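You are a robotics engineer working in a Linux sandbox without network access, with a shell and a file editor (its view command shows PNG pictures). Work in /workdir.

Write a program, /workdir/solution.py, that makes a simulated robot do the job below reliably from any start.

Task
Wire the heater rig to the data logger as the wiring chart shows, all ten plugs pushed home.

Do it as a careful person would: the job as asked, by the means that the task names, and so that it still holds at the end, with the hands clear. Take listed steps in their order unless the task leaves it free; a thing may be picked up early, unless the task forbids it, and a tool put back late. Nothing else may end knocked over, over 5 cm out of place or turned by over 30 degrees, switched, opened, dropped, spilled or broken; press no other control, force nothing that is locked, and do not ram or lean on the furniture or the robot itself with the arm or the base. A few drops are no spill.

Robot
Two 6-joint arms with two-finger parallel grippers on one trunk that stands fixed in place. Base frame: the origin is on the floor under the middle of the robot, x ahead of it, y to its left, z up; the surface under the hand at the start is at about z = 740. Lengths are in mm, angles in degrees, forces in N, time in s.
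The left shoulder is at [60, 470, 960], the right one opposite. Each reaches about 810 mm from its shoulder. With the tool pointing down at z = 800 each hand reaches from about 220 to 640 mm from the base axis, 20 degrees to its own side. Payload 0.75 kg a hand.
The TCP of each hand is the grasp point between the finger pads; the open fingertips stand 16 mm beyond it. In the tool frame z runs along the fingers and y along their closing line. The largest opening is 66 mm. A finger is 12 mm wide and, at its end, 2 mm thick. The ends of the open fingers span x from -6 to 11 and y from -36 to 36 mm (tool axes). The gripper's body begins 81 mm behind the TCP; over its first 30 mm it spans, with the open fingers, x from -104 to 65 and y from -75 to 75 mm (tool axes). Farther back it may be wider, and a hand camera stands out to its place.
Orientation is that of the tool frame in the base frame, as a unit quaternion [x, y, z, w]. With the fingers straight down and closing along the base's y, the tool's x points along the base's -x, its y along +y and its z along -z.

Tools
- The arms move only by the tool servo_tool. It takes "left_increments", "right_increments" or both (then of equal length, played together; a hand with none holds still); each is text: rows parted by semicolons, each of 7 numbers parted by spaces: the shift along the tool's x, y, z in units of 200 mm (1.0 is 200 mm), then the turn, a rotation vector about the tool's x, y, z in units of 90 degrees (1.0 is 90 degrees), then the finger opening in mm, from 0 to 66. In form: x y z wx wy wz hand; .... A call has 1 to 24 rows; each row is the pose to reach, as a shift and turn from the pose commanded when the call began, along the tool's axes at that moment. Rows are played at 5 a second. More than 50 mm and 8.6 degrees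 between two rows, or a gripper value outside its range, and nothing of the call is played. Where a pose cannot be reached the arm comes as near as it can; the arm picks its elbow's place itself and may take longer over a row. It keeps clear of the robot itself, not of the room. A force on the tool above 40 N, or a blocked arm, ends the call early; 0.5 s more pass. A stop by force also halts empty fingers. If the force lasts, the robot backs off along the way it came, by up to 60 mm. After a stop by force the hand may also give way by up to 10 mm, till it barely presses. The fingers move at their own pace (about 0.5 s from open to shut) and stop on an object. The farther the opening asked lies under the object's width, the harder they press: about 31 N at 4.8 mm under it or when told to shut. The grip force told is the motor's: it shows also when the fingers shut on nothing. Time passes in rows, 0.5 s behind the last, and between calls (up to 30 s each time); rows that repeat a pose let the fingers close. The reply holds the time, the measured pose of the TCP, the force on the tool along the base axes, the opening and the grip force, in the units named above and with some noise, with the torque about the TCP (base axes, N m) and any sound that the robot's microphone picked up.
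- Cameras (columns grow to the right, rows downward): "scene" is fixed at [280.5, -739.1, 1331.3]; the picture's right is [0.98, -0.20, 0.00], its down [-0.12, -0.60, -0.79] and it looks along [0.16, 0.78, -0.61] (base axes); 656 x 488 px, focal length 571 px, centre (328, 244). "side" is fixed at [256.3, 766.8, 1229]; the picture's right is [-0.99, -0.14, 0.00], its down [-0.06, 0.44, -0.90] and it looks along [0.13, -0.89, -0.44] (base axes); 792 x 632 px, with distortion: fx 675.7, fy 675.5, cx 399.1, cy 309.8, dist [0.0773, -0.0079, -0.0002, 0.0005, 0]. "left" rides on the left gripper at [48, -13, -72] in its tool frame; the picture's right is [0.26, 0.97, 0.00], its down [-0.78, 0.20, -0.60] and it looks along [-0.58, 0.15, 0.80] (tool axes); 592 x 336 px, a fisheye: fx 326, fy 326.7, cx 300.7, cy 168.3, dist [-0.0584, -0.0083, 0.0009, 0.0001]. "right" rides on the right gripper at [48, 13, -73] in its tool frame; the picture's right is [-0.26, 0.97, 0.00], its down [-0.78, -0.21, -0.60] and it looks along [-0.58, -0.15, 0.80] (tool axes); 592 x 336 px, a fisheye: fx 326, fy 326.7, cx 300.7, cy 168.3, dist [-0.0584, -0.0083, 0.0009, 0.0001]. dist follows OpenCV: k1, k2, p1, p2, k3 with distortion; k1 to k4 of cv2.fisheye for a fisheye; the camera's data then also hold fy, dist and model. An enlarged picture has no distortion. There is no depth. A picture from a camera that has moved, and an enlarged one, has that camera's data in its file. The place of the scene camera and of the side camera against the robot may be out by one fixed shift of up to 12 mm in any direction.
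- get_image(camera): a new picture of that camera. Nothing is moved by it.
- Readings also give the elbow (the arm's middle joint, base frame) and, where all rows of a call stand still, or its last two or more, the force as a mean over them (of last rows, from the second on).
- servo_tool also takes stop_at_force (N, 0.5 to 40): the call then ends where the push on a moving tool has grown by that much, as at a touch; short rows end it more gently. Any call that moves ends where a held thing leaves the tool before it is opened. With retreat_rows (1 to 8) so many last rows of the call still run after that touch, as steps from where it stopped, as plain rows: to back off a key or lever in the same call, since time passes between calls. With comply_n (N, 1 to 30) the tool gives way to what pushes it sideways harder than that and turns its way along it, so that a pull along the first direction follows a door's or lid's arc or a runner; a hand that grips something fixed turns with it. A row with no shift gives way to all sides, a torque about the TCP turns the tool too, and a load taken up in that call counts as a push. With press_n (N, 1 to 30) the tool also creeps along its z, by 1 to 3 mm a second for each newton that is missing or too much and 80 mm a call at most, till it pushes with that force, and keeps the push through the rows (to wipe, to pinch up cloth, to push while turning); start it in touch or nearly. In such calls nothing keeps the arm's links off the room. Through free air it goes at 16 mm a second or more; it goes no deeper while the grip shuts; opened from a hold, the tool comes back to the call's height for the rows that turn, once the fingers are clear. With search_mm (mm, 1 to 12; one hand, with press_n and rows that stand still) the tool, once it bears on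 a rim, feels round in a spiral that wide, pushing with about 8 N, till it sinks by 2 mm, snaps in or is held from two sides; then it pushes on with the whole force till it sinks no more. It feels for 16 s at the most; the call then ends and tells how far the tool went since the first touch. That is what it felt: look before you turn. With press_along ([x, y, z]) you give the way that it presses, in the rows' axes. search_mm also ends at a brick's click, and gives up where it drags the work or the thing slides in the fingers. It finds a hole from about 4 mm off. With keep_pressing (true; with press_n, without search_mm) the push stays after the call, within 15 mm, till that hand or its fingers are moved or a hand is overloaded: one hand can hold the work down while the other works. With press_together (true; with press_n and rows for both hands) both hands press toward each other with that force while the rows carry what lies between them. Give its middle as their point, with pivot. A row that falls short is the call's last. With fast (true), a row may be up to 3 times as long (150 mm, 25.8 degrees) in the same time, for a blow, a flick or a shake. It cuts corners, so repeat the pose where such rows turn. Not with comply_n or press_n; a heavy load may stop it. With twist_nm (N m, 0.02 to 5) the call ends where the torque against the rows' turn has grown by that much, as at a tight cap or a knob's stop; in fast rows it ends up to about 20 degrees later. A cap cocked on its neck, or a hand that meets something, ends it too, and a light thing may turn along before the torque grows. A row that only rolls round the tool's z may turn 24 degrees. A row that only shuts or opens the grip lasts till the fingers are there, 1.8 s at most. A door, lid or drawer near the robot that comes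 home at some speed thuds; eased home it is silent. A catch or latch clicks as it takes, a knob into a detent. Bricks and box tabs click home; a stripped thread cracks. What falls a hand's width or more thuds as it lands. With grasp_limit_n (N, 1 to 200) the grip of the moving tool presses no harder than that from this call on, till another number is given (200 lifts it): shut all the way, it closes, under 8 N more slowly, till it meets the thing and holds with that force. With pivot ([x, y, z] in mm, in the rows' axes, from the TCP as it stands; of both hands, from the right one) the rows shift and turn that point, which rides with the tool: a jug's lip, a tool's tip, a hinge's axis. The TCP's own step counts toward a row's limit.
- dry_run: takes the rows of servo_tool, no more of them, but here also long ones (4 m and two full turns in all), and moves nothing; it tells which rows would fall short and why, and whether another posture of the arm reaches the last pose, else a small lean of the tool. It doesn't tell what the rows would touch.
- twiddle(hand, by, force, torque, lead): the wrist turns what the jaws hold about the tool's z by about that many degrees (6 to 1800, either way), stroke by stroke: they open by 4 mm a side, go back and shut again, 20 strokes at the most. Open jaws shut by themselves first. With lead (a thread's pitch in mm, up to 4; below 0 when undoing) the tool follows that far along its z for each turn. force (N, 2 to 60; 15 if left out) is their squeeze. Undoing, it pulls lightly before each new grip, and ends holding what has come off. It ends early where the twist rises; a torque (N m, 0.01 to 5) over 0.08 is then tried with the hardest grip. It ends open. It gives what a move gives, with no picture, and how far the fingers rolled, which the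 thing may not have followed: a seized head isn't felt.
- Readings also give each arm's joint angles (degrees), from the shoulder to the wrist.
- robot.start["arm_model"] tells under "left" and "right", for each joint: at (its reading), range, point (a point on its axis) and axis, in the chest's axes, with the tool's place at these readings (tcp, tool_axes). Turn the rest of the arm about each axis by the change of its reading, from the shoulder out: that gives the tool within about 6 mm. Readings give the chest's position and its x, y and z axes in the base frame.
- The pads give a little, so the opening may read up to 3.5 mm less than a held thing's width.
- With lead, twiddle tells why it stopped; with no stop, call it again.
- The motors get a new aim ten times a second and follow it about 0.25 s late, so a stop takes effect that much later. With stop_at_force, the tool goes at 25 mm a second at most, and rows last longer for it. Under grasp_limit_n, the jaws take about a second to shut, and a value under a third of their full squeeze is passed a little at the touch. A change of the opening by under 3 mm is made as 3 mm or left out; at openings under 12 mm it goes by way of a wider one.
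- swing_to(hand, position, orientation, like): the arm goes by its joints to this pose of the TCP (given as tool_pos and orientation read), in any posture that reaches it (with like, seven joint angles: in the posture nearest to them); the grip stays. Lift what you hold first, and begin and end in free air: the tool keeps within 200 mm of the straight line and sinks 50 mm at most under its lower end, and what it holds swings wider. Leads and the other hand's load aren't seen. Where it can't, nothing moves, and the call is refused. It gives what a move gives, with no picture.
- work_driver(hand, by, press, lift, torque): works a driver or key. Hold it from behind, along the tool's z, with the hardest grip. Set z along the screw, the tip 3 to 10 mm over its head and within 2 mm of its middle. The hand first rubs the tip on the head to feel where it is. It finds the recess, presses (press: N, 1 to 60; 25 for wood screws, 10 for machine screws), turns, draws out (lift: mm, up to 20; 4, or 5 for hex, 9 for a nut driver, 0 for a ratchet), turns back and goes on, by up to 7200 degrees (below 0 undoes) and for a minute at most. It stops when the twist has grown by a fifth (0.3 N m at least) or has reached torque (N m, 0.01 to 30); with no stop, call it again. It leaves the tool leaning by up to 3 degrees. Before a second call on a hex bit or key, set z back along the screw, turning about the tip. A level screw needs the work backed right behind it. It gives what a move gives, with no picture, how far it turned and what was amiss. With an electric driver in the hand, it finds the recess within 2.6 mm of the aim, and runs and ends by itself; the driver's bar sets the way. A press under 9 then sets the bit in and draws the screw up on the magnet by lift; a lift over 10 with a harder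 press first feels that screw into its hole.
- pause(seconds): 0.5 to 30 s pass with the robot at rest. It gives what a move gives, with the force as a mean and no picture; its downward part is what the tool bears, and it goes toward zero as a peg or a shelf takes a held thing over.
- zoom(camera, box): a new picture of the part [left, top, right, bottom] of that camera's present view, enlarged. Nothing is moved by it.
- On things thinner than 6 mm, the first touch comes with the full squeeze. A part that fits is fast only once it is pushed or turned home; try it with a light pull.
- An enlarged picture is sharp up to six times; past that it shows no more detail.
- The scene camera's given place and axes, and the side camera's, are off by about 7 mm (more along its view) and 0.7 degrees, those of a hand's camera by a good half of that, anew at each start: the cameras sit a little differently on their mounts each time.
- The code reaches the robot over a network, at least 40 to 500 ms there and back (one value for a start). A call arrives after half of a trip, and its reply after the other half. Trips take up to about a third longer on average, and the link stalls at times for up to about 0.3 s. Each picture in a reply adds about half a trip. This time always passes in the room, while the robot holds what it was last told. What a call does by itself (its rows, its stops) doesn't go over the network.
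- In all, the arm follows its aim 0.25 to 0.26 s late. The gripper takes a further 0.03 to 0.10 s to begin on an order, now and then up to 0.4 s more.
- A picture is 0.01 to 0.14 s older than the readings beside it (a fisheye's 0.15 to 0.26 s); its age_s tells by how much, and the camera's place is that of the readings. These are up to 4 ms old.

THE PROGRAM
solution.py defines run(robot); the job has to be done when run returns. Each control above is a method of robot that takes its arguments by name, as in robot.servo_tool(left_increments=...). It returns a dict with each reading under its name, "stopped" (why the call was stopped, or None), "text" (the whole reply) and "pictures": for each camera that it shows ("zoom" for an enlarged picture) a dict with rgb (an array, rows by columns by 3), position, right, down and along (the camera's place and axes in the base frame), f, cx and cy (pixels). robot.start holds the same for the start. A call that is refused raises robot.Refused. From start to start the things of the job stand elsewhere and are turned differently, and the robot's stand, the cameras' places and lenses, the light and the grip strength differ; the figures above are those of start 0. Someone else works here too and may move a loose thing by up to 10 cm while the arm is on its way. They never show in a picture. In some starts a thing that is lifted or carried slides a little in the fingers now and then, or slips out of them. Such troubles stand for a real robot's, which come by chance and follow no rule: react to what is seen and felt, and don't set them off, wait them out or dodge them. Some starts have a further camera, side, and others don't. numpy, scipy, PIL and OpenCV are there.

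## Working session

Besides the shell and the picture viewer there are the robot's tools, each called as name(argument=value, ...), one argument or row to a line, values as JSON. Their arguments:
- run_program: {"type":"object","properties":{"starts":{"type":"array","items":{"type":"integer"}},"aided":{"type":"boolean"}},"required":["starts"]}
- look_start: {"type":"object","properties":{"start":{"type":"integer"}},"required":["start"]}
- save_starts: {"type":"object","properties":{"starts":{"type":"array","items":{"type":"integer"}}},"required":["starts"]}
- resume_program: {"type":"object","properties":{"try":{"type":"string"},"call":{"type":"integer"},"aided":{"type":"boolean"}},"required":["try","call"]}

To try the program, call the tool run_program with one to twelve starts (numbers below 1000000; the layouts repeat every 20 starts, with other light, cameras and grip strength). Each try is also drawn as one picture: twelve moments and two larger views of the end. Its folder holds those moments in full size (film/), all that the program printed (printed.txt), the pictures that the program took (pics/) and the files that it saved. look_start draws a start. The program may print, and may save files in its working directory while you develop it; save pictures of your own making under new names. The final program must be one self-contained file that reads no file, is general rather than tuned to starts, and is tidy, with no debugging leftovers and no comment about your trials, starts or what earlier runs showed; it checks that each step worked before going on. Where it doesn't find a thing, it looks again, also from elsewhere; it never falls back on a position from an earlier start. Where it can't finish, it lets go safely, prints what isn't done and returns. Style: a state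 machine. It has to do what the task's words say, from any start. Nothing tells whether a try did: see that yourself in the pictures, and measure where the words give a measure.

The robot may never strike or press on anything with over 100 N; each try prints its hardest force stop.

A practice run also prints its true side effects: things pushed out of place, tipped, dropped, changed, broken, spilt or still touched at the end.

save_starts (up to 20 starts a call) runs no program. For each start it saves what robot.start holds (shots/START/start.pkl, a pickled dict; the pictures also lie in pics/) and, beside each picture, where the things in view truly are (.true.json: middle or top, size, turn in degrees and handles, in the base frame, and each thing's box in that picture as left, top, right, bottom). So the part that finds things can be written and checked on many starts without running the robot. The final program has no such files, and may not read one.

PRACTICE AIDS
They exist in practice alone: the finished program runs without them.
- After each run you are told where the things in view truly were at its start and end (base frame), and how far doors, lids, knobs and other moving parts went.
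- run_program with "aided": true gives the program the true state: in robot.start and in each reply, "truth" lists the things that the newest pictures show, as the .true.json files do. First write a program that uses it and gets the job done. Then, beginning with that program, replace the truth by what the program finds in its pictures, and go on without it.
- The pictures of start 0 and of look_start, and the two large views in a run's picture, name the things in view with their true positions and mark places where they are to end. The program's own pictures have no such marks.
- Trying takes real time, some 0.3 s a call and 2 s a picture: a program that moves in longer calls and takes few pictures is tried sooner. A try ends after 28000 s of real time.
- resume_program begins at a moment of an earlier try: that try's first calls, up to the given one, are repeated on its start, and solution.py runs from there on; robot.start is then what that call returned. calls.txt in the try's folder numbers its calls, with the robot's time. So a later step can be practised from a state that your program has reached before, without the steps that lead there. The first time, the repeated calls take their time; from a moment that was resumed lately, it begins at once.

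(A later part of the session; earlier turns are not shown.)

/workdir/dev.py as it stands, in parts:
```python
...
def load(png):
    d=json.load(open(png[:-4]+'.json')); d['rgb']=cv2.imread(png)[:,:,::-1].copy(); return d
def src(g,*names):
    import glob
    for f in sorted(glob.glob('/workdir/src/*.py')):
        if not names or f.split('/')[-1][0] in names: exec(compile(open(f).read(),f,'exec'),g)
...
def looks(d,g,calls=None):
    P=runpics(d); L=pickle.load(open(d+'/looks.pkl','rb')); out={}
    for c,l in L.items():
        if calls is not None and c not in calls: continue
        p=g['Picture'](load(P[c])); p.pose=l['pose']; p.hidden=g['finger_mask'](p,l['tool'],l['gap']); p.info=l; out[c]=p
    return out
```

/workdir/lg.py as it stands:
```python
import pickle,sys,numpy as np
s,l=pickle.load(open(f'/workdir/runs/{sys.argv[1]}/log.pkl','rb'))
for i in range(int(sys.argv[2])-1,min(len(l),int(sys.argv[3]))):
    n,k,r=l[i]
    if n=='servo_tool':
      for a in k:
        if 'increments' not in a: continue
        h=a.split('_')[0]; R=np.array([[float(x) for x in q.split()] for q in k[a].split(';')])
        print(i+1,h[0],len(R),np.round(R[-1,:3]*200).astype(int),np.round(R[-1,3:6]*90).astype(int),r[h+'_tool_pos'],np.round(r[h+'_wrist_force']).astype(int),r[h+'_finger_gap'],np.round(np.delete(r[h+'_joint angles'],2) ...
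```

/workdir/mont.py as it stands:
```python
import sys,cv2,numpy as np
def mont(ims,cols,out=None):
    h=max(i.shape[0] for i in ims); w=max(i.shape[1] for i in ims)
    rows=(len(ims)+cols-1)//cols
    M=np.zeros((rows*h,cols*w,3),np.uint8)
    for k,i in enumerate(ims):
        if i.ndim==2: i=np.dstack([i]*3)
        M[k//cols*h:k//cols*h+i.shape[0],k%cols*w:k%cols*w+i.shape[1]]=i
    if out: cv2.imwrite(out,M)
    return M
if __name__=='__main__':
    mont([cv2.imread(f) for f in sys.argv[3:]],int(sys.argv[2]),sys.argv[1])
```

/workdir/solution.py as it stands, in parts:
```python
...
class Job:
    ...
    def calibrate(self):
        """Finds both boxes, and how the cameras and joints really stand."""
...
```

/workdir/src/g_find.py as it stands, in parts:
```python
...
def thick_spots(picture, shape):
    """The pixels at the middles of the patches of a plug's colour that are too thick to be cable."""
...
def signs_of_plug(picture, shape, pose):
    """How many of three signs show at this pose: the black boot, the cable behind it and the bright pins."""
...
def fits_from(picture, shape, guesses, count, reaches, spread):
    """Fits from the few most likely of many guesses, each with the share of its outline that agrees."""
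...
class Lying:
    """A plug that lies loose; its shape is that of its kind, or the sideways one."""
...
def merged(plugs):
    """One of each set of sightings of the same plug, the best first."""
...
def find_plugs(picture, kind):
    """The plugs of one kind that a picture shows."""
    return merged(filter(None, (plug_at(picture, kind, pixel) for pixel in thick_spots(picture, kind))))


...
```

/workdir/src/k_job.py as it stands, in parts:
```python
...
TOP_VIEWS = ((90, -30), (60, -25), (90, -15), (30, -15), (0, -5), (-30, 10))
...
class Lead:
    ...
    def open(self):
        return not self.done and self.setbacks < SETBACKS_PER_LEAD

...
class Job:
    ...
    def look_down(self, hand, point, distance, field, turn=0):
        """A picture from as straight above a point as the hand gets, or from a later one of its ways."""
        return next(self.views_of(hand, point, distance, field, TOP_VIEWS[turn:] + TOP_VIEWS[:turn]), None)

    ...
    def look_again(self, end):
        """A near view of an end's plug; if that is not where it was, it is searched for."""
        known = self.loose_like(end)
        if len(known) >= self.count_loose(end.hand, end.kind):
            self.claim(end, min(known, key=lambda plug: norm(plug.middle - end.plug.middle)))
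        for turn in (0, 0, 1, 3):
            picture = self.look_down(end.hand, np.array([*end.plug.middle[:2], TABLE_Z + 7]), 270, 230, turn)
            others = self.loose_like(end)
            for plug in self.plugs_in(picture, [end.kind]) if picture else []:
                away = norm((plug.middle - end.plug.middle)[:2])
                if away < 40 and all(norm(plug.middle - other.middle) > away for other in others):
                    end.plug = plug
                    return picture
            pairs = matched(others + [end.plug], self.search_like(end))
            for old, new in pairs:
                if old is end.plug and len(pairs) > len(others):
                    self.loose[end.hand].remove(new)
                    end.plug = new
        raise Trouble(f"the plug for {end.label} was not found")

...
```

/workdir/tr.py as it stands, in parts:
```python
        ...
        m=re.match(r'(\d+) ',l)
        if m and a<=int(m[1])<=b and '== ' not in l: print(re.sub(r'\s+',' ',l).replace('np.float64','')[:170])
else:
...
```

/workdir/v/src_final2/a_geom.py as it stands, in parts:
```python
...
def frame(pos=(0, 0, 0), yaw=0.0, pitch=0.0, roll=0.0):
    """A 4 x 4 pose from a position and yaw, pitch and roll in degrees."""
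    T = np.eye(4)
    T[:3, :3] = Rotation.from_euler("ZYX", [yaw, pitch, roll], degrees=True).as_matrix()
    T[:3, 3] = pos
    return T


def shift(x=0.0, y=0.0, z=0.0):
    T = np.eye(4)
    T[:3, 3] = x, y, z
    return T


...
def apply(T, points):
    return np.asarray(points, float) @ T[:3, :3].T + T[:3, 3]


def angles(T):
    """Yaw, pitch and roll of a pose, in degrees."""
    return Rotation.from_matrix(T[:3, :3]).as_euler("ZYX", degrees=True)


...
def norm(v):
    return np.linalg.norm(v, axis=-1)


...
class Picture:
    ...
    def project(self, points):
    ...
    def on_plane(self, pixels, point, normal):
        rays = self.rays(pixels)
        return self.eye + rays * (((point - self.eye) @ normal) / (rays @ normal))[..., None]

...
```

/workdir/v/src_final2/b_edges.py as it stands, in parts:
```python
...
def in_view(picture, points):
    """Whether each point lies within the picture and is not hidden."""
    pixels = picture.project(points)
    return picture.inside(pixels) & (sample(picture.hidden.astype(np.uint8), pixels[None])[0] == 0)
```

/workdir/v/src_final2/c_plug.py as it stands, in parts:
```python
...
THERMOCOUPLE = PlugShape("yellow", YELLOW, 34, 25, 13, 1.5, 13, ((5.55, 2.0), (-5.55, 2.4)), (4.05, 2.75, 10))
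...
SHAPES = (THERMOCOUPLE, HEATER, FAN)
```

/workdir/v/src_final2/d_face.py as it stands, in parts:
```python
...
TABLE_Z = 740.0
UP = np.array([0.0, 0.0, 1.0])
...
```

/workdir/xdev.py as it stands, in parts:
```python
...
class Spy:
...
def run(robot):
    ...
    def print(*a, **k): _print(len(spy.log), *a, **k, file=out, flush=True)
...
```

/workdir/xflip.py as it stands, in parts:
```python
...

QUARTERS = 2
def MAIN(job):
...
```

View /workdir/v/a.png

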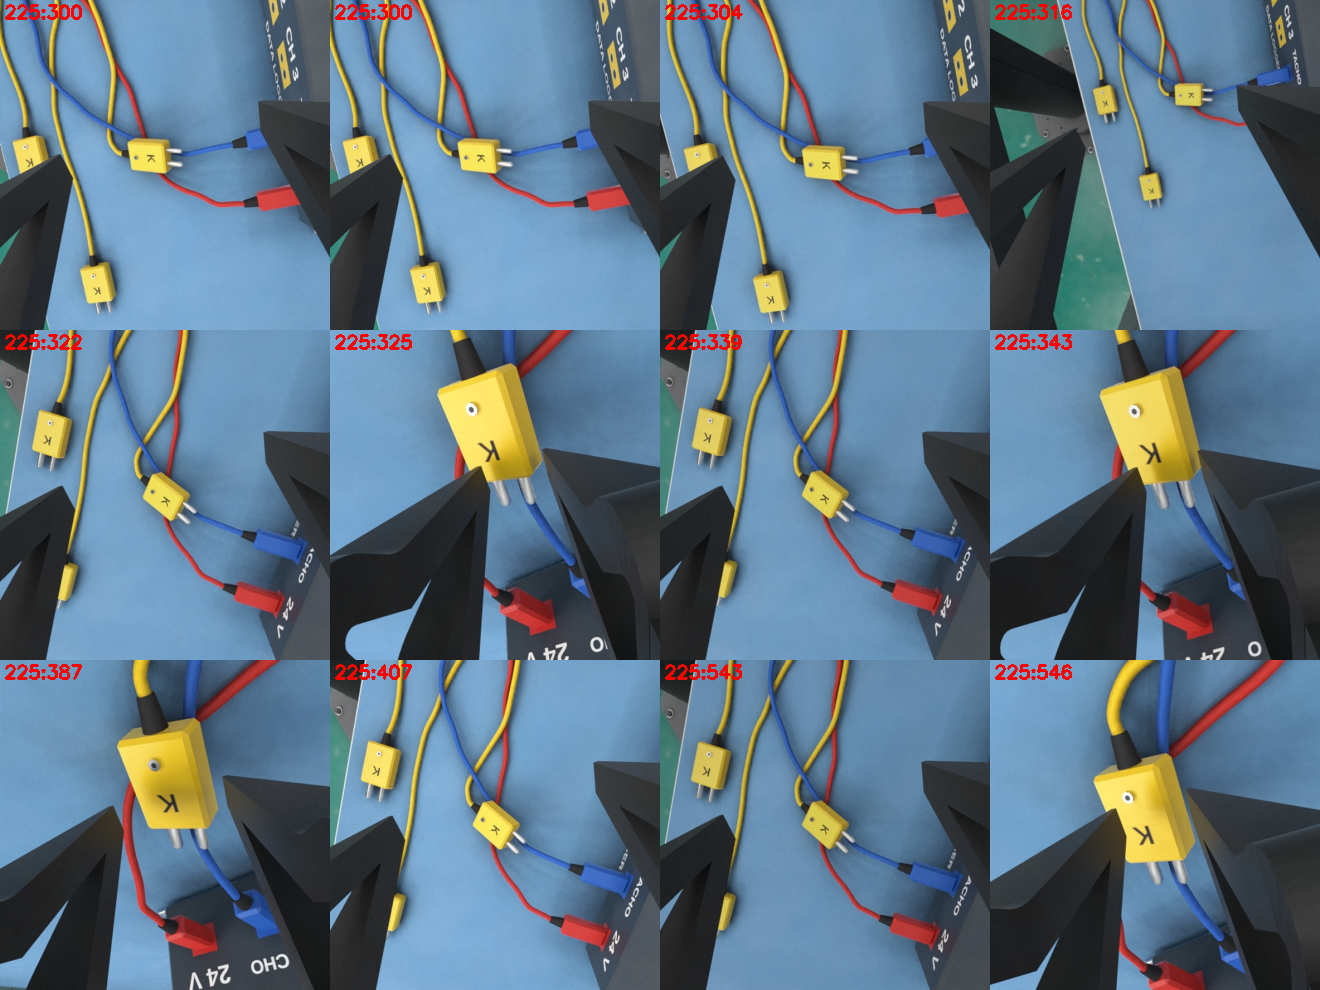

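```bash
cd /workdir && cat src/g_find.py; sed -n 30,84p src/c_plug.py; cat dev.py
```

```text
# ---------------------------------------------------------------- finding plugs

UNSEEN = 0.2
PITCHES = (0, 18, 30, 42)


def thick_spots(picture, shape):
    """The pixels at the middles of the patches of a plug's colour that are too thick to be cable."""
    x, y = np.meshgrid(np.arange(-260.0, 260), np.arange(-260.0, 260))
    middle = picture.on_plane(np.array([picture.width, picture.height]) / 2, np.array([0, 0, TABLE_Z]), UP)
    pixels = picture.project(np.stack([middle[0] + x, middle[1] + y, 0 * x + TABLE_Z + 10], -1))
    mask = (sample(picture.cues, pixels)[..., shape.cue] > picture.levels[shape.cue]) & picture.inside(pixels)
    mask = (mask & (sample(picture.hidden.astype(np.uint8), pixels) == 0)).astype(np.uint8)
    if shape is THERMOCOUPLE:
        mask = cv2.morphologyEx(mask, cv2.MORPH_CLOSE, disc(1))
    core = cv2.distanceTransform(mask, cv2.DIST_L2, 3)
    body = cv2.dilate((core > 4.4).astype(np.uint8), disc(4))
    ridge = cv2.GaussianBlur(body.astype(np.float32), (0, 0), 8)
    peaks = (ridge == cv2.dilate(ridge, disc(7))) & (ridge > 0.25)
    return pixels[peaks][np.argsort(-ridge[peaks])][:10]


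def cue_at(picture, poses, points, cue):
    """A cue at some points of a frame; for several poses of that frame, one row for each."""
    poses = np.asarray(poses)
    places = np.asarray(points, float) @ np.swapaxes(poses[..., :3, :3], -1, -2) + poses[..., None, :3, 3]
    return sample(picture.cues, picture.project(np.atleast_3d(places.T).T))[..., cue].reshape(places.shape[:-1])


def cue_grid(picture, poses, xs, ys, z, cue):
    """A cue on a level grid in a plug's frame, with x and y as the last two axes."""
    values = cue_at(picture, poses, [(x, y, z) for x in xs for y in ys], cue)
    return values.reshape(*values.shape[:-1], len(xs), len(ys))


def cable_colour(picture, shape, poses):
    behind = -shape.length - np.arange(12, 20, 2.5)
    return np.median(cue_grid(picture, poses, behind, np.arange(-4, 5, 2), 0, shape.cue).max(-1), -1)


def boot_contrast(picture, shape, poses):
    body = cue_grid(picture, poses, np.linspace(6 - shape.length, -6, 3), (-4, 4), shape.height / 2, DARK)
    boot = cue_grid(picture, poses, -shape.length - np.arange(1, 10, 1.5), (0,), 1, DARK)[..., 0]
    return np.sort(boot, -1)[..., -2:].mean(-1) - np.median(body, (-2, -1))


def signs_of_plug(picture, shape, pose):
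    """How many of three signs show at this pose: the black boot, the cable behind it and the bright pins."""
    def darkness(ys, z):
        return cue_grid(picture, pose, np.linspace(0.45, 0.9, 4) * shape.pin_length, ys, z, DARK).min(1)

    pins = max(np.median(darkness((y - r - 2.2, y + r + 2.2), 0) - darkness(y + np.linspace(-r, r, 5), 1))
               for y, r in shape.pins)
    cable = cable_colour(picture, shape, pose)
    return sum((boot_contrast(picture, shape, pose) > 0.45, cable > picture.levels[shape.cue], pins > 0.1))


def likeness(picture, shape, poses):
    """A quick score for a plug at each pose: its colour within its outline, none around it, its boot and cable."""
    corners = shape.corners - shape.middle
    inner = cue_at(picture, poses, shape.middle + corners - 1.5 * np.sign(corners), shape.cue)
    outer = cue_at(picture, poses, shape.middle + corners + 3 * np.sign(corners) * [1, 1, 0], shape.cue)
    inner, outer, cable = (np.minimum(values, picture.levels[shape.cue] + 0.2)
                           for values in (inner, outer, cable_colour(picture, shape, poses)))
    boot = np.clip(boot_contrast(picture, shape, poses), 0, 0.8)
    return 4 * inner.mean(1) - 2 * outer.mean(1) + 0.5 * cable + 0.4 * boot


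def fits_from(picture, shape, guesses, count, reaches, spread):
    """Fits from the few most likely of many guesses, each with the share of its outline that agrees."""
    tried = []
    for k in np.argsort(-likeness(picture, shape, guesses))[:100]:
        corners = apply(guesses[k], shape.corners)
        if len(tried) < count and all(norm(corners - other).max() > 4 for other in tried):
            tried.append(corners)
            yield shape.fit(picture, guesses[k], reaches, hidden=picture.hidden, spread=spread)


def best_fit(*search):
    return max(fits_from(*search), key=lambda fit: fit[1])


class Lying:
    """A plug that lies loose; its shape is that of its kind, or the sideways one."""

    def __init__(self, kind, shape, pose, rating=0.0):
        self.kind, self.shape, self.pose, self.rating = kind, shape, pose, rating

    @property
    def middle(self):
        return apply(self.pose, self.shape.middle)

    def top(self, rear, front):
        """Points on the plug's upper side between two places along it."""
        across = np.linspace(-1, 1, 9) * (self.shape.width / 2 - 1.5)
        return apply(self.pose, [(x, y, self.shape.height / 2) for x in np.arange(rear, front, 1.5) for y in across])

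    def rim(self):
        """Points just outside the plug's sides and pins."""
        half, tips = self.shape.width / 2 + 3, self.shape.pin_length + 1
        sides = [(x, side * half, 3) for x in np.arange(-self.shape.length, tips) for side in (1, -1)]
        return apply(self.pose, sides + [(tips, y, 3) for y in np.arange(-half, half)])

    def right_side_up(self, picture):
        """Whether the plug lies as it has to go in: a thermocouple plug only with its K and its screw on top."""
        dark = cue_grid(picture, self.pose, np.arange(-30, -4, 0.5), np.arange(-8, 8, 0.5), self.kind.height / 2, DARK)
        marked = self.shape is self.kind and np.percentile(dark, 98) > np.median(dark) + 0.15
        return marked or self.kind is not THERMOCOUPLE


def resting_poses(picture, shape, pixel, pitch):
    """Poses all round for a plug on the bench at this pixel: flat, or with its rear propped up by its cable."""
    rolls = (0, -30, 30) if pitch and len(shape.pins) == 1 else (0,)
    postures = [frame(pitch=pitch, roll=roll) @ shift(shape.length / 2) for roll in rolls]
    middle = picture.on_plane(pixel, (TABLE_Z + 0.5 - apply(postures[0], shape.outline)[:, 2].min()) * UP, UP)
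    slides = np.array([shift(x, y) @ pose for pose in postures for x in range(-9, 10, 3) for y in range(-6, 7, 2)])
    return np.concatenate([frame(middle, yaw) @ slides for yaw in range(0, 360, 8)])


def plug_at(picture, kind, pixel):
    """The plug that rests on the bench at this pixel, or None."""
    best = None
    for pitch, shape in itertools.product(PITCHES, (kind, kind.sideways) if kind is THERMOCOUPLE else (kind,)):
        guesses = resting_poses(picture, shape, pixel, pitch)
        for pose, share in fits_from(picture, shape, guesses, 2 if pitch else 4, (3, 2, 1), (4, 4, 2, 4, 2.5, 10)):
            signs = signs_of_plug(picture, shape, pose)
            shown = in_view(picture, apply(pose, np.concatenate([shape.outline, kind.outline]))).mean()
            rating = share * shown + 0.15 * signs - 0.08 * (shape is not kind) - 0.2 * (pitch > 0)
            if shown > 0.85 and signs >= 2 and rating > (best.rating if best else 0.92):
                best = Lying(kind, shape, pose, rating)
            if best and best.rating > 1.3:
                return best
    return best


def merged(plugs):
    """One of each set of sightings of the same plug, the best first."""
    kept = []
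    for plug in sorted(plugs, key=lambda plug: -plug.rating):
        if all(norm((plug.middle - other.middle)[:2]) > 0.5 * plug.kind.width + 7 for other in kept):
            kept.append(plug)
    return kept


def find_plugs(picture, kind):
    """The plugs of one kind that a picture shows."""
    return merged(filter(None, (plug_at(picture, kind, pixel) for pixel in thick_spots(picture, kind))))


def nearby(pose, reach):
    """Poses shifted level by up to so many millimetres from this one."""
    steps = np.arange(-reach, reach + 1, 2)
    return [shift(x, y) @ pose for x in steps for y in steps]


def plug_close_by(picture, plug):
    """The pose of a plug seen from just above it, with the share of its outline that agrees."""
    shape, search = plug.shape, ((3, 2, 1), (3, 3, 3, 4, 4, 3))
    fit = best_fit(picture, shape, nearby(plug.pose, 6), 3, *search)
    if fit[1] > 0.6:
        return fit
    tipped = [plug.pose @ frame(shape.middle, 0, pitch, roll) @ shift(*-shape.middle)
              for pitch in (-8, 0, 8) for roll in (-20, 0, 20)]
    wide = best_fit(picture, shape, [near for pose in tipped for near in nearby(pose, 10)], 6, *search)
    return wide if wide[1] > fit[1] + 0.12 else fit


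def plug_in_socket(picture, shape, socket):
    """The pose of a plug that sticks in this socket, with the share of its outline that agrees."""
    guesses = [socket @ frame([-out, 0, 0], roll=roll) for out in range(shape.pin_length)
               for roll in ((0,) if shape is THERMOCOUPLE else range(-40, 50, 10))]
    return best_fit(picture, shape, guesses, 3, (2, 1), (3, 0.3, 0.3, 4, 1.5, 1))


def plug_in_fingers(picture, shape, expected):
    """The pose of a held plug that may have slid and tipped between the pads, with the share that agrees."""
    guesses = [expected @ frame([x - 20, 0, z], pitch=pitch, roll=roll) @ shift(20) for roll in (0, -12, 12)
               for x in range(-14, 15, 2) for z in range(-8, 9, 2) for pitch in range(-36, 37, 6)]
    return best_fit(picture, shape, guesses, 6, (3, 2, 1), (3, 0.5, 3, 4, 8, 1))


def clutter(picture, plug, weights=(1, 1, 1)):
    """A function that gives for points the weight of the colour of any cable or other plug there, or 0."""
    coloured = picture.cues[..., :DARK] > [picture.levels[cue] for cue in COLOURS]
    own = cover(picture, [apply(plug.pose, plug.shape.corners)], 2) & coloured[..., plug.kind.cue]
    image = np.where(picture.hidden, UNSEEN, (coloured * weights).max(-1) * ~own).astype(np.float32)

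    def at(points):
        pixels = picture.project(np.reshape(points, (1, -1, 3)))
        return np.where(picture.inside(pixels), sample(image, pixels), UNSEEN)[0]

    return at


def cable_over(picture, plug, looped):
    """The points at which a cable lies on a plug, or one of the looped colours passes close by it."""
    top, rim = plug.top(2 - plug.shape.length, -1), plug.rim()
    on_top = top[clutter(picture, plug)(top) > 0.6]
    close_by = rim[clutter(picture, plug, [cue in looped for cue in COLOURS])(rim) > 0.6]
    return np.concatenate([on_top, close_by]) if len(on_top) > 4 or len(close_by) > 2 else np.empty((0, 3))

    def outline(self):
        """Points that enclose the body, the boot and the pins."""
        tips = [(self.pin_length, y + dy * radius, dz * radius)
                for y, radius in self.pins for dy in (-1, 1) for dz in (-1, 1)]
        return np.concatenate([self.corners, self.boot_points, tips])

    def edges(self, eye, creases):
        """The edges seen from this point of the plug's frame: the outline, the boot and, if asked, the creases."""
        parts = []
        for a, b, planes in self.sides:
            facing = planes[:, :3] @ unit(eye - (a + b) / 2)
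            if facing.max() > 0 > facing.min():
                parts.append(Edges.line(a, b, self.middle - (a + b) / 2, self.cue, 0.7))
            if creases and norm(b - a) > 5 and (facing.min() > 0.2 or facing.max() > 0 and a[0] + b[0] > -5):
                parts.append(Edges.line(a, b, np.zeros(3), DARK, 1.0, 0.8))
        body = Edges.join(parts)
        body = body[~self.behind_boot(eye, body.points)]
        wide, narrow, length = self.boot
        if eye[0] > -self.length:
            return body
        across = unit(np.cross([1, 0, 0], eye))
        foot = Edges.ring(np.array([-self.length, 0, 0]), wide, DARK, 24)
        parts = [body, foot[foot.inward @ unit(eye * [0, 1, 1]) < -0.1]]
        for side in (across, -across):
            parts.append(Edges.line([-self.length, 0, 0] + wide * side,
                                    [-self.length - length, 0, 0] + narrow * side, -side, DARK, 1.0, 1.0))
        return Edges.join(parts)

    def behind_boot(self, eye, points):
        reach = np.linspace(0, 25, 26)[None, :, None]
        path = points[:, None] + reach * unit(eye - points)[:, None]
        back = -self.length - path[..., 0]
        radius = np.interp(back, [0, self.boot[2]], self.boot[:2]) + 0.5
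        return ((back > 0) & (norm(path[..., 1:]) < radius)).any(1)

    def fit(self, picture, start, reaches=(3, 2, 1), **options):
        """The plug's pose from its outline, then sharpened by its creases."""
        def edges_of(creases):
            return lambda pose: self.edges(apply(inv(pose), picture.eye), creases)

        options.setdefault("prior", start)
        pose, share, _ = fit_pose(picture, start, edges_of(False), reaches + (0.6,), **options)
        if share > 0.3:
            pose = fit_pose(picture, pose, edges_of(True), (0.5, 0.3, 0.3), **options)[0]
            seen = Sighting(picture, pose, edges_of(False)(pose), 0.4, options.get("hidden"))
            share = seen.agreeing(pose) / max(seen.expected, 1)
        return pose, share


THERMOCOUPLE = PlugShape("yellow", YELLOW, 34, 25, 13, 1.5, 13, ((5.55, 2.0), (-5.55, 2.4)), (4.05, 2.75, 10))
HEATER = PlugShape("red", RED, 34, 14, 13, 2.0, 10, ((0, 2.75),), (4.05, 2.75, 10))
FAN = PlugShape("blue", BLUE, 34, 14, 13, 2.0, 14, ((0, 1.75),), (4.05, 2.75, 10))
SHAPES = (THERMOCOUPLE, HEATER, FAN)
import json,glob,pickle,cv2,numpy as np
from scipy.spatial.transform import Rotation as Rot
from scipy.optimize import least_squares
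from mont import mont
np.set_printoptions(precision=2,suppress=True,linewidth=170)
def load(png):
    d=json.load(open(png[:-4]+'.json')); d['rgb']=cv2.imread(png)[:,:,::-1].copy(); return d
def src(g,*names):
    import glob
    for f in sorted(glob.glob('/workdir/src/*.py')):
        if not names or f.split('/')[-1][0] in names: exec(compile(open(f).read(),f,'exec'),g)
def tool(r,h):
    T=np.eye(4); T[:3,:3]=Rot.from_quat(r[h+'_orientation']).as_matrix(); T[:3,3]=r[h+'_tool_pos']; return T
def draw(p,sets,k=1,crop=None):
    im=cv2.resize(np.clip(p.rgb[:,:,::-1],0,255).astype(np.uint8),None,fx=k,fy=k,interpolation=cv2.INTER_CUBIC)
    allp=[]
    for P,c in sets:
        U=(p.project(P)+.5)*k-.5 if np.shape(P)[-1]==3 else (P+.5)*k-.5
        allp.append(U.reshape(-1,2))
        for u in U.reshape(-1,2):
            if abs(u).max()<1e4: cv2.circle(im,(int(u[0]*16),int(u[1]*16)),10,c,-1,cv2.LINE_AA,4)
    if crop:
        m=np.concatenate(allp); m=(m.min(0)+m.max(0))/2; im=cv2.getRectSubPix(im,(crop,crop),(float(round(m[0]))-.5,float(round(m[1]))-.5))
    return im
def truth(s):
    T={}
    for f in glob.glob(f'/workdir/shots/{s}/pics/*.true.json')+glob.glob(f'/workdir/shots/{s}/*.true.json'):
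        d=json.load(open(f)); d=d if isinstance(d,list) else d.get('things',d)
        for t in d: T[json.dumps({k:v for k,v in t.items() if k!='box'})]=t
    return list(T.values())
def pic(l,g):
    return g['Picture'](dict(rgb=l['rgb'],position=l['pose'][:3,3],right=l['pose'][:3,0],down=l['pose'][:3,1],along=l['pose'][:3,2],f=l['f'][0],cx=l['c'][0]+.5,cy=l['c'][1]+.5))
def runpics(d):
    """call number -> png"""
    calls=[l.split() for l in open(d+'/calls.txt')]
    n=[int(c[0]) for c in calls if c[-1] in('zoom','get_image')]
    f=[p for p in sorted(glob.glob(d+'/pics/*.png'),key=lambda p:int(p.split('/')[-1].split('_')[0])) if not p.split('/')[-1].startswith('000')]
    return dict(zip(n,f))
def show(d,calls,cols,out,size=420):
    P=runpics(d); ims=[]
    for c in calls:
        if c in P:
            im=cv2.imread(P[c]); k=size/max(im.shape[:2]); im=cv2.resize(im,None,fx=k,fy=k,interpolation=cv2.INTER_AREA)
            cv2.putText(im,str(c),(4,18),0,.6,(0,0,255),2); ims.append(im)
    mont(ims,cols,out)
def looks(d,g,calls=None):
    P=runpics(d); L=pickle.load(open(d+'/looks.pkl','rb')); out={}
    for c,l in L.items():
        if calls is not None and c not in calls: continue
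        p=g['Picture'](load(P[c])); p.pose=l['pose']; p.hidden=g['finger_mask'](p,l['tool'],l['gap']); p.info=l; out[c]=p
    return out
```

```bash
cd /workdir && export OMP_NUM_THREADS=1 OPENBLAS_NUM_THREADS=1 && cat > t78.py <<'E'
from dev import *
import time
g={}; src(g); globals().update(g)
L=looks('runs/035_start225',g,[300,304,310,316,322,325,339,343,384,387,389,407,543,546])
print(list(L))
sh=THERMOCOUPLE; ims=[]
for c,p in L.items():
    px=p.project(np.array([425,-206,757.]))
    sp=thick_spots(p,sh); px=sp[np.argmin(norm(sp-px))] if len(sp) and norm(sp-px).min()<60 else px
    t=time.time(); res=[]
    for up in (8,20):
        gs=[]
        for pitch in (-18,0,18):
            for roll in (-24,0,24):
                m=p.on_plane(px,(TABLE_Z+6.5+up)*UP,UP)
                gs+=[frame(m,yaw)@shift(x,y)@frame(pitch=pitch,roll=roll)@shift(17) for yaw in range(-48,8,8) for x in range(-9,10,3) for y in range(-6,7,2)]
        for pose,share in fits_from(p,sh,np.array(gs),4,(3,2,1),(4,4,8,10,10,10)):
            res.append((share,up,pose))
    share,up,pose=max(res,key=lambda r:r[0])
    print(c,round(share,2),up,apply(pose,sh.middle),np.array(angles(pose)),signs_of_plug(p,sh,pose),[round(r[0],2) for r in res],round(time.time()-t,1))
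E
python t78.py
```

```text
[300, 304, 316, 322, 325, 339, 343, 384, 387, 389, 407, 543, 546]
300 0.92 8 [ 425.66 -211.09  756.58] [-17.33 -19.92  21.41] 3 [0.92, 0.92, 0.52, 0.92, 0.92, 0.92, 0.92, 0.92] 0.5
304 0.92 8 [ 425.1  -210.94  756.44] [-17.42 -19.77  21.3 ] 3 [0.92, 0.92, 0.5, 0.46, 0.92, 0.92, 0.92, 0.92] 0.5
316 0.89 8 [ 425.07 -209.98  757.19] [-19.42 -19.77  20.6 ] 3 [0.69, 0.89, 0.72, 0.89, 0.66, 0.69, 0.89, 0.89] 0.5
322 0.92 20 [ 426.23 -209.03  756.61] [-19.3  -19.75  21.8 ] 3 [0.92, 0.91, 0.54, 0.91, 0.92, 0.92, 0.51, 0.91] 0.5
325 0.88 8 [ 425.7  -208.07  755.4 ] [-19.16 -19.83  21.42] 3 [0.87, 0.88, 0.88, 0.48, 0.08, 0.07, 0.49, 0.27] 0.5
339 0.92 8 [ 425.89 -209.    756.45] [-19.24 -19.64  21.76] 3 [0.92, 0.55, 0.92, 0.5, 0.92, 0.92, 0.92, 0.51] 0.5
343 0.87 8 [ 425.63 -207.16  755.72] [-20.63 -19.92  21.73] 3 [0.87, 0.87, 0.87, 0.78, 0.42, 0.1, 0.79, 0.14] 0.5
384 0.94 8 [ 426.03 -206.71  756.66] [-21.18 -20.27  21.95] 3 [0.93, 0.93, 0.93, 0.94, 0.94, 0.94, 0.94, 0.94] 0.5
387 0.97 20 [ 425.66 -205.67  755.78] [-21.23 -20.16  22.12] 3 [0.4, 0.55, 0.4, 0.41, 0.44, 0.97, 0.42, 0.57] 0.6
389 0.97 8 [ 425.34 -205.8   755.54] [-21.35 -20.05  22.1 ] 3 [0.46, 0.42, 0.97, 0.24, 0.97, 0.17, 0.42, 0.43] 0.5
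407 0.92 8 [ 426.72 -205.78  756.71] [-20.98 -20.45  22.  ] 3 [0.92, 0.91, 0.92, 0.49, 0.92, 0.91, 0.92, 0.53] 0.5
543 0.91 8 [ 426.67 -205.73  756.42] [-20.98 -20.44  22.07] 3 [0.91, 0.91, 0.91, 0.49, 0.91, 0.91, 0.91, 0.91] 0.5
546 0.97 8 [ 426.05 -205.04  756.04] [-20.89 -20.47  22.28] 3 [0.97, 0.97, 0.45, 0.41, 0.5, 0.41, 0.5, 0.97] 0.6
```

```bash
cd /workdir && export OMP_NUM_THREADS=1 OPENBLAS_NUM_THREADS=1 && cp src/g_find.py v/g_find_before.py && python - <<'E'
def sub(p, old, new):
    s = open(p).read(); assert s.count(old) == 1, (p, old, s.count(old)); open(p, 'w').write(s.replace(old, new))
def cut(p, a, b, new=''):
    s = open(p).read(); i = s.index(a); j = s.index(b, i); open(p, 'w').write(s[:i] + new + s[j:])
K, G = 'src/k_job.py', 'src/g_find.py'
cut(G, 'def resting_poses(', 'def merged(', '''def ways_to_rest(kind):
    """A plug lies flat, has its rear propped up by its cable, or is perched on other cables: shape, tilts and lift."""
    shapes, rolls = ((kind, kind.sideways), (0,)) if kind is THERMOCOUPLE else ((kind,), (0, -30, 30))
    flat = [(shape, [(0, 0)], 0) for shape in shapes]
    propped = [(shape, [(pitch, roll) for roll in rolls], 0) for pitch in (18, 30, 42) for shape in shapes]
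    perched = [(kind, list(itertools.product((0, -18, 18), (0, -24, 24))), 10)]
    return flat + propped + perched


def resting_poses(picture, shape, pixel, tilts, lift):
    """Poses all round for a plug at this pixel, with each of these pitches and rolls, so far above the bench."""
    postures = [frame(pitch=pitch, roll=roll) @ shift(shape.length / 2) for pitch, roll in tilts]
    middle = picture.on_plane(pixel, (TABLE_Z + 0.5 + lift - apply(postures[0], shape.outline)[:, 2].min()) * UP, UP)
    slides = np.array([shift(x, y) @ pose for pose in postures for x in range(-9, 10, 3) for y in range(-6, 7, 2)])
    return np.concatenate([frame(middle, yaw) @ slides for yaw in range(0, 360, 8)])


def plug_at(picture, kind, pixel):
    """The loose plug at this pixel, or None."""
    best = None
    for shape, tilts, lift in ways_to_rest(kind):
        guesses, tilted = resting_poses(picture, shape, pixel, tilts, lift), np.any(tilts)
        count, spread = (4, (4, 4, 8, 10, 10, 10)) if lift else (2 if tilted else 4, (4, 4, 2, 4, 2.5, 10))
        for pose, share in fits_from(picture, shape, guesses, count, (3, 2, 1), spread):
            signs = signs_of_plug(picture, shape, pose)
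            shown = in_view(picture, apply(pose, np.concatenate([shape.outline, kind.outline]))).mean()
            rating = share * shown + 0.15 * signs - 0.08 * (shape is not kind) - 0.2 * tilted
            if shown > 0.85 and signs >= 2 and rating > (best.rating if best else 0.92):
                best = Lying(kind, shape, pose, rating)
            if best and best.rating > 1.3:
                return best
    return best


''')
sub(G, 'PITCHES = (0, 18, 30, 42)\n', '')
sub(K, '''        for turn in (0, 0, 1, 3):
            picture = self.look_down(end.hand, np.array([*end.plug.middle[:2], TABLE_Z + 7]), 270, 230, turn)
''', '''        for turn in (np.array([0, 0, 1, 3]) + end.troubles // 2) % len(TOP_VIEWS):
            picture = self.look_down(end.hand, np.array([*end.plug.middle[:2], TABLE_Z + 7]), 270, 230, turn)
''')
E
cat > t79.py <<'E'
from dev import *
import time,sys
g={}; src(g); globals().update(g)
o=dict(g); exec(open('v/g_find_before.py').read(),o)
for d in sys.argv[1:]:
    LL=pickle.load(open(d+'/looks.pkl','rb'))
    calls=[c for c,l in LL.items() if c>38 and l['gap']>60 and l['pose'][2,3]>950]
    L=looks(d,g,calls); n=0; tn=to=0
    for c,p in L.items():
        panels=p.info['panels']
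        for kind in SHAPES:
            t=time.time(); new=find_plugs(p,kind); tn+=time.time()-t
            new=[q for q in new if q.middle[2]<900]
            if not any(q.rating<=1.3 for q in new): n+=len(new); continue
            old=o['find_plugs'](p,kind); n+=len(new)
            for q in new:
                if not any(norm(q.middle-r.middle)<0.01 for r in old):
                    near=[(r.middle.round(),np.round(angles(r.pose)),r.shape is r.kind,round(r.rating,2)) for r in old if norm((q.middle-r.middle)[:2])<20]
                    if abs(q.middle[0]-(panels[0][0,3]-16))<8 and q.middle[2]>762: continue
                    print(d[5:],c,kind.name,q.middle.round(),np.round(angles(q.pose)),round(q.rating,2),'was',near,flush=True)
    print(d,len(L),'pictures',n,'plugs',round(tn),'s',flush=True)
E
(timeout 560 python t79.py runs/035_start225 runs/026_start213 > v/o1.txt 2>&1 &) ; timeout 560 python t79.py runs/035_start222 runs/026_start201 runs/026_start214 > v/o2.txt 2>&1; sleep 5; cat v/o1.txt v/o2.txt | sed 's/array//g;s/np.float64//g' | cut -c1-200
```

```text
035_start225 300 yellow [ 426. -211.  757.] [-17. -20.  21.] 1.18 was []
035_start225 304 yellow [ 425. -211.  756.] [-17. -20.  21.] 1.17 was []
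035_start225 308 yellow [ 425. -210.  756.] [-18. -19.  21.] 1.17 was [(([ 426., -205.,  750.]), ([-20.,   0.,   2.]), False, (1.05))]
035_start225 314 yellow [ 426. -210.  756.] [-19. -20.  22.] 1.17 was []
035_start225 316 yellow [ 425. -210.  757.] [-19. -20.  21.] 1.15 was [(([ 426., -209.,  751.]), ([-15.,   3.,  -5.]), True, (1.14))]
035_start225 318 yellow [ 425. -210.  757.] [-19. -20.  22.] 1.16 was []
035_start225 322 yellow [ 426. -209.  756.] [-19. -20.  22.] 1.17 was [(([ 427., -204.,  749.]), ([-21.,  -0.,   2.]), False, (1.04))]
035_start225 331 yellow [ 425. -210.  756.] [-19. -20.  22.] 1.18 was []
035_start225 335 yellow [ 426. -209.  756.] [-19. -20.  22.] 1.17 was []
035_start225 339 yellow [ 426. -209.  756.] [-19. -20.  22.] 1.17 was [(([ 427., -204.,  749.]), ([-21.,  -0.,   2.]), False, (1.04))]
035_start225 349 yellow [ 426. -208.  756.] [-20. -20.  22.] 1.17 was []
035_start225 353 yellow [ 426. -208.  757.] [-21. -20.  22.] 1.16 was []
035_start225 355 yellow [ 425. -209.  757.] [-21. -20.  20.] 1.13 was [(([ 426., -208.,  751.]), ([-16.,   3.,  -5.]), True, (1.12))]
035_start225 357 yellow [ 426. -208.  756.] [-20. -20.  22.] 1.16 was [(([ 427., -203.,  749.]), ([-22.,  -0.,   2.]), False, (1.04))]
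035_start225 367 yellow [ 426. -207.  757.] [-21. -20.  22.] 1.17 was []
035_start225 371 yellow [ 426. -207.  757.] [-21. -20.  22.] 1.18 was []
035_start225 373 yellow [ 426. -207.  757.] [-22. -20.  20.] 1.13 was [(([ 426., -206.,  750.]), ([-17.,   2.,  -6.]), True, (1.08))]
035_start225 375 yellow [ 426. -207.  757.] [-21. -20.  22.] 1.18 was [(([ 428., -202.,  749.]), ([-23.,  -1.,   2.]), False, (1.02))]
035_start225 384 yellow [ 426. -207.  757.] [-21. -20.  22.] 1.19 was [(([ 426., -206.,  748.]), ([-21.,   1.,   4.]), True, (0.92))]
035_start225 399 yellow [ 426. -206.  757.] [-21. -21.  22.] 1.17 was []
035_start225 401 yellow [ 426. -207.  756.] [-21. -20.  22.] 1.14 was [(([ 426., -206.,  751.]), ([-17.,   3.,  -5.]), True, (1.14))]
035_start225 403 yellow [ 426. -206.  757.] [-21. -21.  22.] 1.18 was []
035_start225 407 yellow [ 427. -206.  757.] [-21. -20.  22.] 1.17 was [(([ 428., -201.,  749.]), ([-23.,  -1.,   2.]), False, (1.04))]
035_start225 416 yellow [ 426. -206.  757.] [-21. -21.  22.] 1.18 was []
035_start225 418 yellow [ 426. -207.  757.] [-21. -20.  21.] 1.12 was [(([ 426., -206.,  750.]), ([-17.,   3.,  -5.]), True, (1.09))]
035_start225 420 yellow [ 426. -206.  757.] [-21. -20.  22.] 1.18 was []
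035_start225 422 yellow [ 426. -208.  757.] [-21. -20.  21.] 1.14 was [(([ 426., -207.,  750.]), ([-17.,   2.,  -5.]), True, (1.12))]
035_start225 424 yellow [ 426. -206.  757.] [-21. -20.  22.] 1.18 was [(([ 428., -202.,  749.]), ([-23.,  -1.,   2.]), False, (1.04))]
035_start225 433 yellow [ 426. -206.  757.] [-21. -20.  22.] 1.17 was []
035_start225 435 yellow [ 426. -207.  758.] [-21. -21.  20.] 1.13 was [(([ 426., -206.,  750.]), ([-17.,   2.,  -6.]), True, (1.13))]
035_start225 437 yellow [ 427. -206.  757.] [-21. -21.  22.] 1.17 was []
035_start225 439 yellow [ 426. -207.  757.] [-21. -20.  21.] 1.14 was [(([ 426., -206.,  751.]), ([-17.,   3.,  -5.]), True, (1.14))]
035_start225 441 yellow [ 426. -206.  757.] [-21. -20.  22.] 1.15 was [(([ 428., -201.,  749.]), ([-23.,  -1.,   2.]), False, (1.03))]
035_start225 450 yellow [ 426. -206.  757.] [-21. -21.  22.] 1.17 was []
035_start225 452 yellow [ 426. -207.  758.] [-21. -20.  20.] 1.13 was [(([ 426., -206.,  751.]), ([-17.,   3.,  -5.]), True, (1.12))]
035_start225 454 yellow [ 426. -206.  757.] [-21. -21.  22.] 1.17 was []
035_start225 456 yellow [ 426. -207.  757.] [-21. -20.  21.] 1.14 was [(([ 426., -206.,  751.]), ([-17.,   3.,  -5.]), True, (1.13))]
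035_start225 458 yellow [ 426. -206.  757.] [-21. -20.  22.] 1.16 was [(([ 428., -201.,  749.]), ([-23.,  -1.,   2.]), False, (1.04))]
035_start225 467 yellow [ 426. -206.  757.] [-21. -20.  22.] 1.16 was []
035_start225 469 yellow [ 426. -207.  758.] [-21. -21.  21.] 1.11 was [(([ 427., -206.,  751.]), ([-17.,   3.,  -5.]), True, (1.1))]
035_start225 471 yellow [ 426. -206.  757.] [-21. -21.  22.] 1.17 was []
035_start225 473 yellow [ 426. -207.  757.] [-21. -20.  21.] 1.12 was [(([ 426., -206.,  750.]), ([-17.,   2.,  -7.]), True, (1.1))]
035_start225 475 yellow [ 426. -206.  757.] [-21. -20.  22.] 1.17 was [(([ 427., -201.,  749.]), ([-23.,  -1.,   2.]), False, (1.04))]
035_start225 484 yellow [ 426. -206.  757.] [-21. -21.  22.] 1.18 was []
035_start225 486 yellow [ 426. -207.  758.] [-21. -21.  21.] 1.14 was [(([ 426., -206.,  751.]), ([-17.,   3.,  -5.]), True, (1.14))]
035_start225 488 yellow [ 426. -206.  757.] [-21. -21.  22.] 1.17 was []
035_start225 490 yellow [ 426. -207.  757.] [-21. -20.  21.] 1.12 was [(([ 426., -206.,  750.]), ([-17.,   3.,  -5.]), True, (1.1))]
035_start225 492 yellow [ 427. -206.  757.] [-21. -20.  22.] 1.19 was [(([ 428., -201.,  749.]), ([-23.,  -0.,   2.]), False, (1.04))]
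035_start225 501 yellow [ 426. -206.  757.] [-21. -21.  22.] 1.19 was []
035_start225 503 yellow [ 426. -207.  757.] [-21. -20.  21.] 1.13 was [(([ 426., -206.,  750.]), ([-17.,   1.,  -5.]), True, (1.13))]
035_start225 505 yellow [ 426. -206.  757.] [-21. -21.  22.] 1.17 was []
035_start225 507 yellow [ 426. -207.  757.] [-21. -20.  21.] 1.13 was [(([ 426., -206.,  750.]), ([-17.,   3.,  -5.]), True, (1.1))]
035_start225 509 yellow [ 427. -206.  757.] [-21. -20.  22.] 1.16 was [(([ 428., -201.,  749.]), ([-23.,  -0.,   3.]), False, (1.03))]
035_start225 518 yellow [ 427. -206.  756.] [-21. -21.  22.] 1.19 was []
035_start225 520 yellow [ 426. -207.  757.] [-21. -20.  21.] 1.14 was [(([ 426., -206.,  750.]), ([-17.,   3.,  -6.]), True, (1.12))]
035_start225 522 yellow [ 426. -206.  757.] [-21. -21.  22.] 1.18 was []
035_start225 524 yellow [ 426. -207.  758.] [-21. -20.  21.] 1.13 was [(([ 427., -206.,  750.]), ([-17.,   3.,  -6.]), True, (1.12))]
035_start225 526 yellow [ 427. -206.  757.] [-21. -20.  22.] 1.17 was [(([ 428., -201.,  749.]), ([-23.,  -0.,   2.]), False, (1.04))]
035_start225 535 yellow [ 426. -206.  757.] [-21. -20.  22.] 1.18 was []
035_start225 537 yellow [ 426. -207.  758.] [-21. -21.  21.] 1.13 was [(([ 427., -206.,  751.]), ([-17.,   3.,  -5.]), True, (1.13))]
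035_start225 539 yellow [ 426. -206.  757.] [-21. -21.  22.] 1.19 was []
035_start225 541 yellow [ 426. -207.  757.] [-21. -20.  21.] 1.15 was [(([ 427., -206.,  750.]), ([-17.,   2.,  -7.]), True, (1.11))]
035_start225 543 yellow [ 427. -206.  756.] [-21. -20.  22.] 1.16 was [(([ 428., -201.,  749.]), ([-23.,  -0.,   3.]), False, (1.04))]
035_start225 578 yellow [397. 252. 750.] [ 11.   1. -11.] 1.19 was [(([397., 251., 751.]), ([10.,  1.,  1.]), True, (1.02))]
035_start225 588 yellow [ 425. -193.  757.] [-29. -20.  24.] 1.17 was [(([ 426., -192.,  750.]), ([-23.,   0.,  -4.]), True, (1.11))]
035_start225 591 yellow [ 417. -165.  757.] [-36. -23.  26.] 1.2 was []
035_start225 593 yellow [ 416. -164.  759.] [-37. -23.  28.] 1.19 was [(([ 418., -163.,  748.]), ([-32.,   2.,  -7.]), True, (0.98))]
035_start225 599 yellow [ 404. -134.  754.] [-28. -14.  15.] 1.19 was [(([ 404., -134.,  753.]), ([-28.,  -6.,  15.]), True, (1.19))]
035_start222 69 red [ 446. -423.  748.] [-95.   8.   9.] 1.02 was [(([ 447., -425.,  744.]), ([-97.,  -1.,   3.]), True, (1.01))]
runs/035_start222 51 pictures 111 plugs 172 s
runs/026_start201 37 pictures 84 plugs 72 s
runs/026_start214 37 pictures 82 plugs 73 s
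```

```bash
cd /workdir && cut -c1-220 xres.py; awk '$1<=300' runs/035_start225/trace.txt | grep -E "connecting|snapped|== (regrip|survey)"; python lg.py 035_start225 286 302 | cut -c1-160; awk '$1>=262 && $1<=292' runs/035_start225/trace.txt | cut -c1-180
```

```text
ARM = {'left': {'at': [53.95, 27.35, 0.0, 56.71, 0.01, 97.33, 53.66], 'range': [[-175.0, 175.0], [-104.0, 70.0], [0.0, 0.0], [2.0, 178.0], [-175.0, 175.0], [-105.0, 126.0], [-175.0, 175.0]], 'point': [[60.0, 470.0, -48.0
_run = run
def run(robot):
    a = robot.get_image(camera='left'); b = robot.get_image(camera='right')
    s = {**robot.start, **b}; s['pictures'] = {**a['pictures'], **b['pictures']}; s.setdefault('arm_model', ARM); s.setdefault('chest position', [0.1, 0.1, 960.0])
    robot.start = s
    _run(robot)
def MAIN(job):
    job.calibrate()
    lead = job.leads[4]; fan, tacho = lead.ends
    tacho.entered = tacho.home = True; tacho.plug = Lying(FAN, FAN, tacho.seat); tacho.pushes = 1
    fan.plug = Lying(FAN, FAN, frame([380, 140, 750])); job.loose[fan.hand] = job.search(fan.hand, [FAN], []); job.withdraw(fan.hand)
    job.calibrate = job.survey
    for other in job.leads[:4]: other.setbacks = 99
    job.inspect = job.finish
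    job.run()
36 == survey 57 4 
42 connecting FAN to TACHO
85 TACHO: snapped home
108 FAN: snapped home
112 == survey 229 10 FAN
122 connecting HEATER to 24 V
194 24 V: snapped home
217 HEATER: snapped home
221 == survey 479 15 HEATER
227 connecting FIN to CH 3
290 == regrip 640 26 CH 3
287 l 6 [  5   2 -32] [0 0 0] [370.2, 202.8, 816.7] [-1  0 -4] 23.9 [ 45  31  96  -9  65 142] 
288 r 19 [ 75  64 -32] [-36   1 -81] [454.8, -161.0, 812.5] [-2 -1  1] 23.9 [ 45  31 100 -32  34  69] 
288 l 19 [-21 -90  14] [30 -9 85] [458.2, 223.4, 809.5] [ 4 -4 -5] 23.9 [ 38  26 108 -30  30  65] 
289 r 4 [ 1 -8 30] [ 1  1 -1] [464.8, -169.2, 784.1] [-5 -4  2] 23.9 [ 43  35  98 -33  33  69] 
291 r 7 [ 36   3 -26] [-1  0  0] [427.8, -168.9, 786.0] [ 5  4 -3] 23.9 [ 47  31 105 -36  31  76] 
292 r 8 [ 35 -42 -31] [-1  0  1] [382.2, -204.8, 803.3] [ 5  7 -2] 23.9 [ 48  21 120 -44  25  85] 
293 r 7 [-35  -8  28] [2 1 0] [421.3, -209.7, 797.6] [-5 -1  1] 23.9 [ 43  25 114 -39  26  76] 
294 r 7 [11  0 30] [0 0 0] [425.6, -208.6, 767.2] [-3  1  5] 23.9 [ 43  30 114 -47  23  84] 
295 r 4 [-3  1 -1] [0 0 0] [428.0, -210.4, 767.5] [-3  0  3] 33.1 [ 43  30 113 -48  23  85] 
296 r 6 [-21   4 -36] [ 0 -2  0] [429.4, -213.2, 797.5] [ 0  0 -4] 33.1 [ 42  26 114 -42  27  78] 
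297 r 7 [ -2  -3 -63] [1 0 0] [408.0, -216.9, 857.5] [ 3  3 -3] 32.7 [ 45  16 116 -35  35  72] 
298 r 10 [   6 -114 -142] [ 6 24 30] [332.6, -329.0, 980.9] [ 0  1 -3] 65.7 [ 28  -9 116  -2  71  59] 
299 r 15 [-54 152  74] [-12  28  60] [458.5, -224.2, 918.0] [-6 -2  0] 65.7 [21 20 96 32 58 95] 
301 r 7 [  1 -53 -82] [-2  0  0] [409.0, -259.8, 988.1] [6 3 0] 65.7 [ 18   3 105  30  64  97] 
265 near [393.3 189.6 747. ] [87.  -0.3  0.1]
268 took 14.1
274 == fetch 595 25 FIN
276 K FIN True
276 grip [21, 25, 0, 0, 5.5, 1.4, True, False, False] [370.2 217.2 750.6] [90.7  9.8  1.5] 1.44
279 near [370.  217.  750.1] [90.7 10.9  0.1]
284 took 23.9
286 == carry 617 26 FIN
288 == insert 635 26 CH 3
290 CH 3 [-31.9  -7.8  -7. ] [-0.4 -0.5  0.1] [-17.9  -0.2  21.3] [-4.7 -3.7  2.5]
290 == regrip 640 26 CH 3
```

```bash
cd /workdir && python - <<'E'
s=open('/workdir/xflip.py').read()
head=s[:s.index('QUARTERS')]
open('/workdir/xperch.py','w').write(head+'''
def MAIN(job):
    job.calibrate()
    for lead in job.leads[3:]:
        for e in lead.ends: e.entered = e.home = True; e.plug = Lying(e.kind, e.kind, e.seat); e.pushes = 1
    job.calibrate = job.survey
    harm = job.harm
    def harm_(lead, end, plug):
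        h, under = harm(lead, end, plug); return h - 10 * (plug.middle[2] > 753.5), under
    job.harm = harm_
    job.run()
''')
E
cat src/*.py xdev.py xperch.py > solution.py; python -c "import solution"; sed -n 552,560p runs/035_start225/calls.txt
```

```text
552 1049.2 s servo_tool
553 1050.7 s servo_tool
554 1052.8 s servo_tool
555 1055.0 s servo_tool
556 1057.7 s servo_tool
557 1061.5 s servo_tool
558 1061.7 s zoom
559 1065.5 s servo_tool
560 1069.3 s servo_tool
```

resume_program(
  try="035_start225",
  call=556,
)

```text
start 225: the program ran to its end; ended at 1603 s after 317 calls; force stops 0; side effects: none; picture: runs/036_start225/film.png
truly, at the start (base frame, mm): thermocouple lead middle [324.0, 63.0, 742.0]; thermocouple plug middle [329.0, 312.0, 746.0], turned -1.0 degrees; thermocouple plug middle [319.0, -187.0, 746.0], turned 179.0 degrees; thermocouple lead middle [357.0, -64.0, 742.0]; thermocouple plug middle [364.0, 185.0, 746.0], turned -1.0 degrees; thermocouple plug middle [353.0, -313.0, 746.0], turned 179.0 degrees; thermocouple lead middle [390.0, 21.0, 742.0]; thermocouple plug middle [382.0, 270.0, 746.0], turned 2.0 degrees; thermocouple plug middle [395.0, -228.0, 746.0], turned -178.0 degrees; heater lead middle [512.0, -109.0, 742.0]; heater plug middle [484.0, 137.0, 746.0], turned 6.0 degrees; heater plug middle [540.0, -355.0, 746.0], turned -174.0 degrees; fan lead middle [487.0, 16.0, 742.0]; fan plug middle [464.0, 265.0, 746.0], turned 5.0 degrees; fan plug middle [511.0, -233.0, 746.0], turned -175.0 degrees
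truly, at the end (base frame, mm): thermocouple lead middle [396.0, 18.0, 756.0]; thermocouple plug middle [522.0, 120.0, 776.0], turned -90.0 degrees; thermocouple plug middle [522.0, -80.0, 776.0], turned -90.0 degrees; thermocouple lead middle [421.0, 40.0, 756.0]; thermocouple plug middle [522.0, 210.0, 776.0], turned -90.0 degrees; thermocouple plug middle [522.0, -125.0, 776.0], turned -90.0 degrees; thermocouple lead middle [431.0, -6.0, 753.0]; thermocouple plug middle [522.0, 165.0, 776.0], turned -90.0 degrees; thermocouple plug middle [522.0, -170.0, 776.0], turned -90.0 degrees; heater lead middle [426.0, -89.0, 752.0]; heater plug middle [521.0, 75.0, 776.0], turned -91.0 degrees; heater plug middle [521.0, -260.0, 776.0], turned -90.0 degrees; fan lead middle [422.0, -64.0, 755.0]; fan plug middle [523.0, 30.0, 776.0], turned -90.0 degrees; fan plug middle [523.0, -215.0, 776.0], turned -90.0 degrees; antistatic foam pad middle [370.0, -720.0, 810.0]
home 10 setbacks 0 real s 638
```

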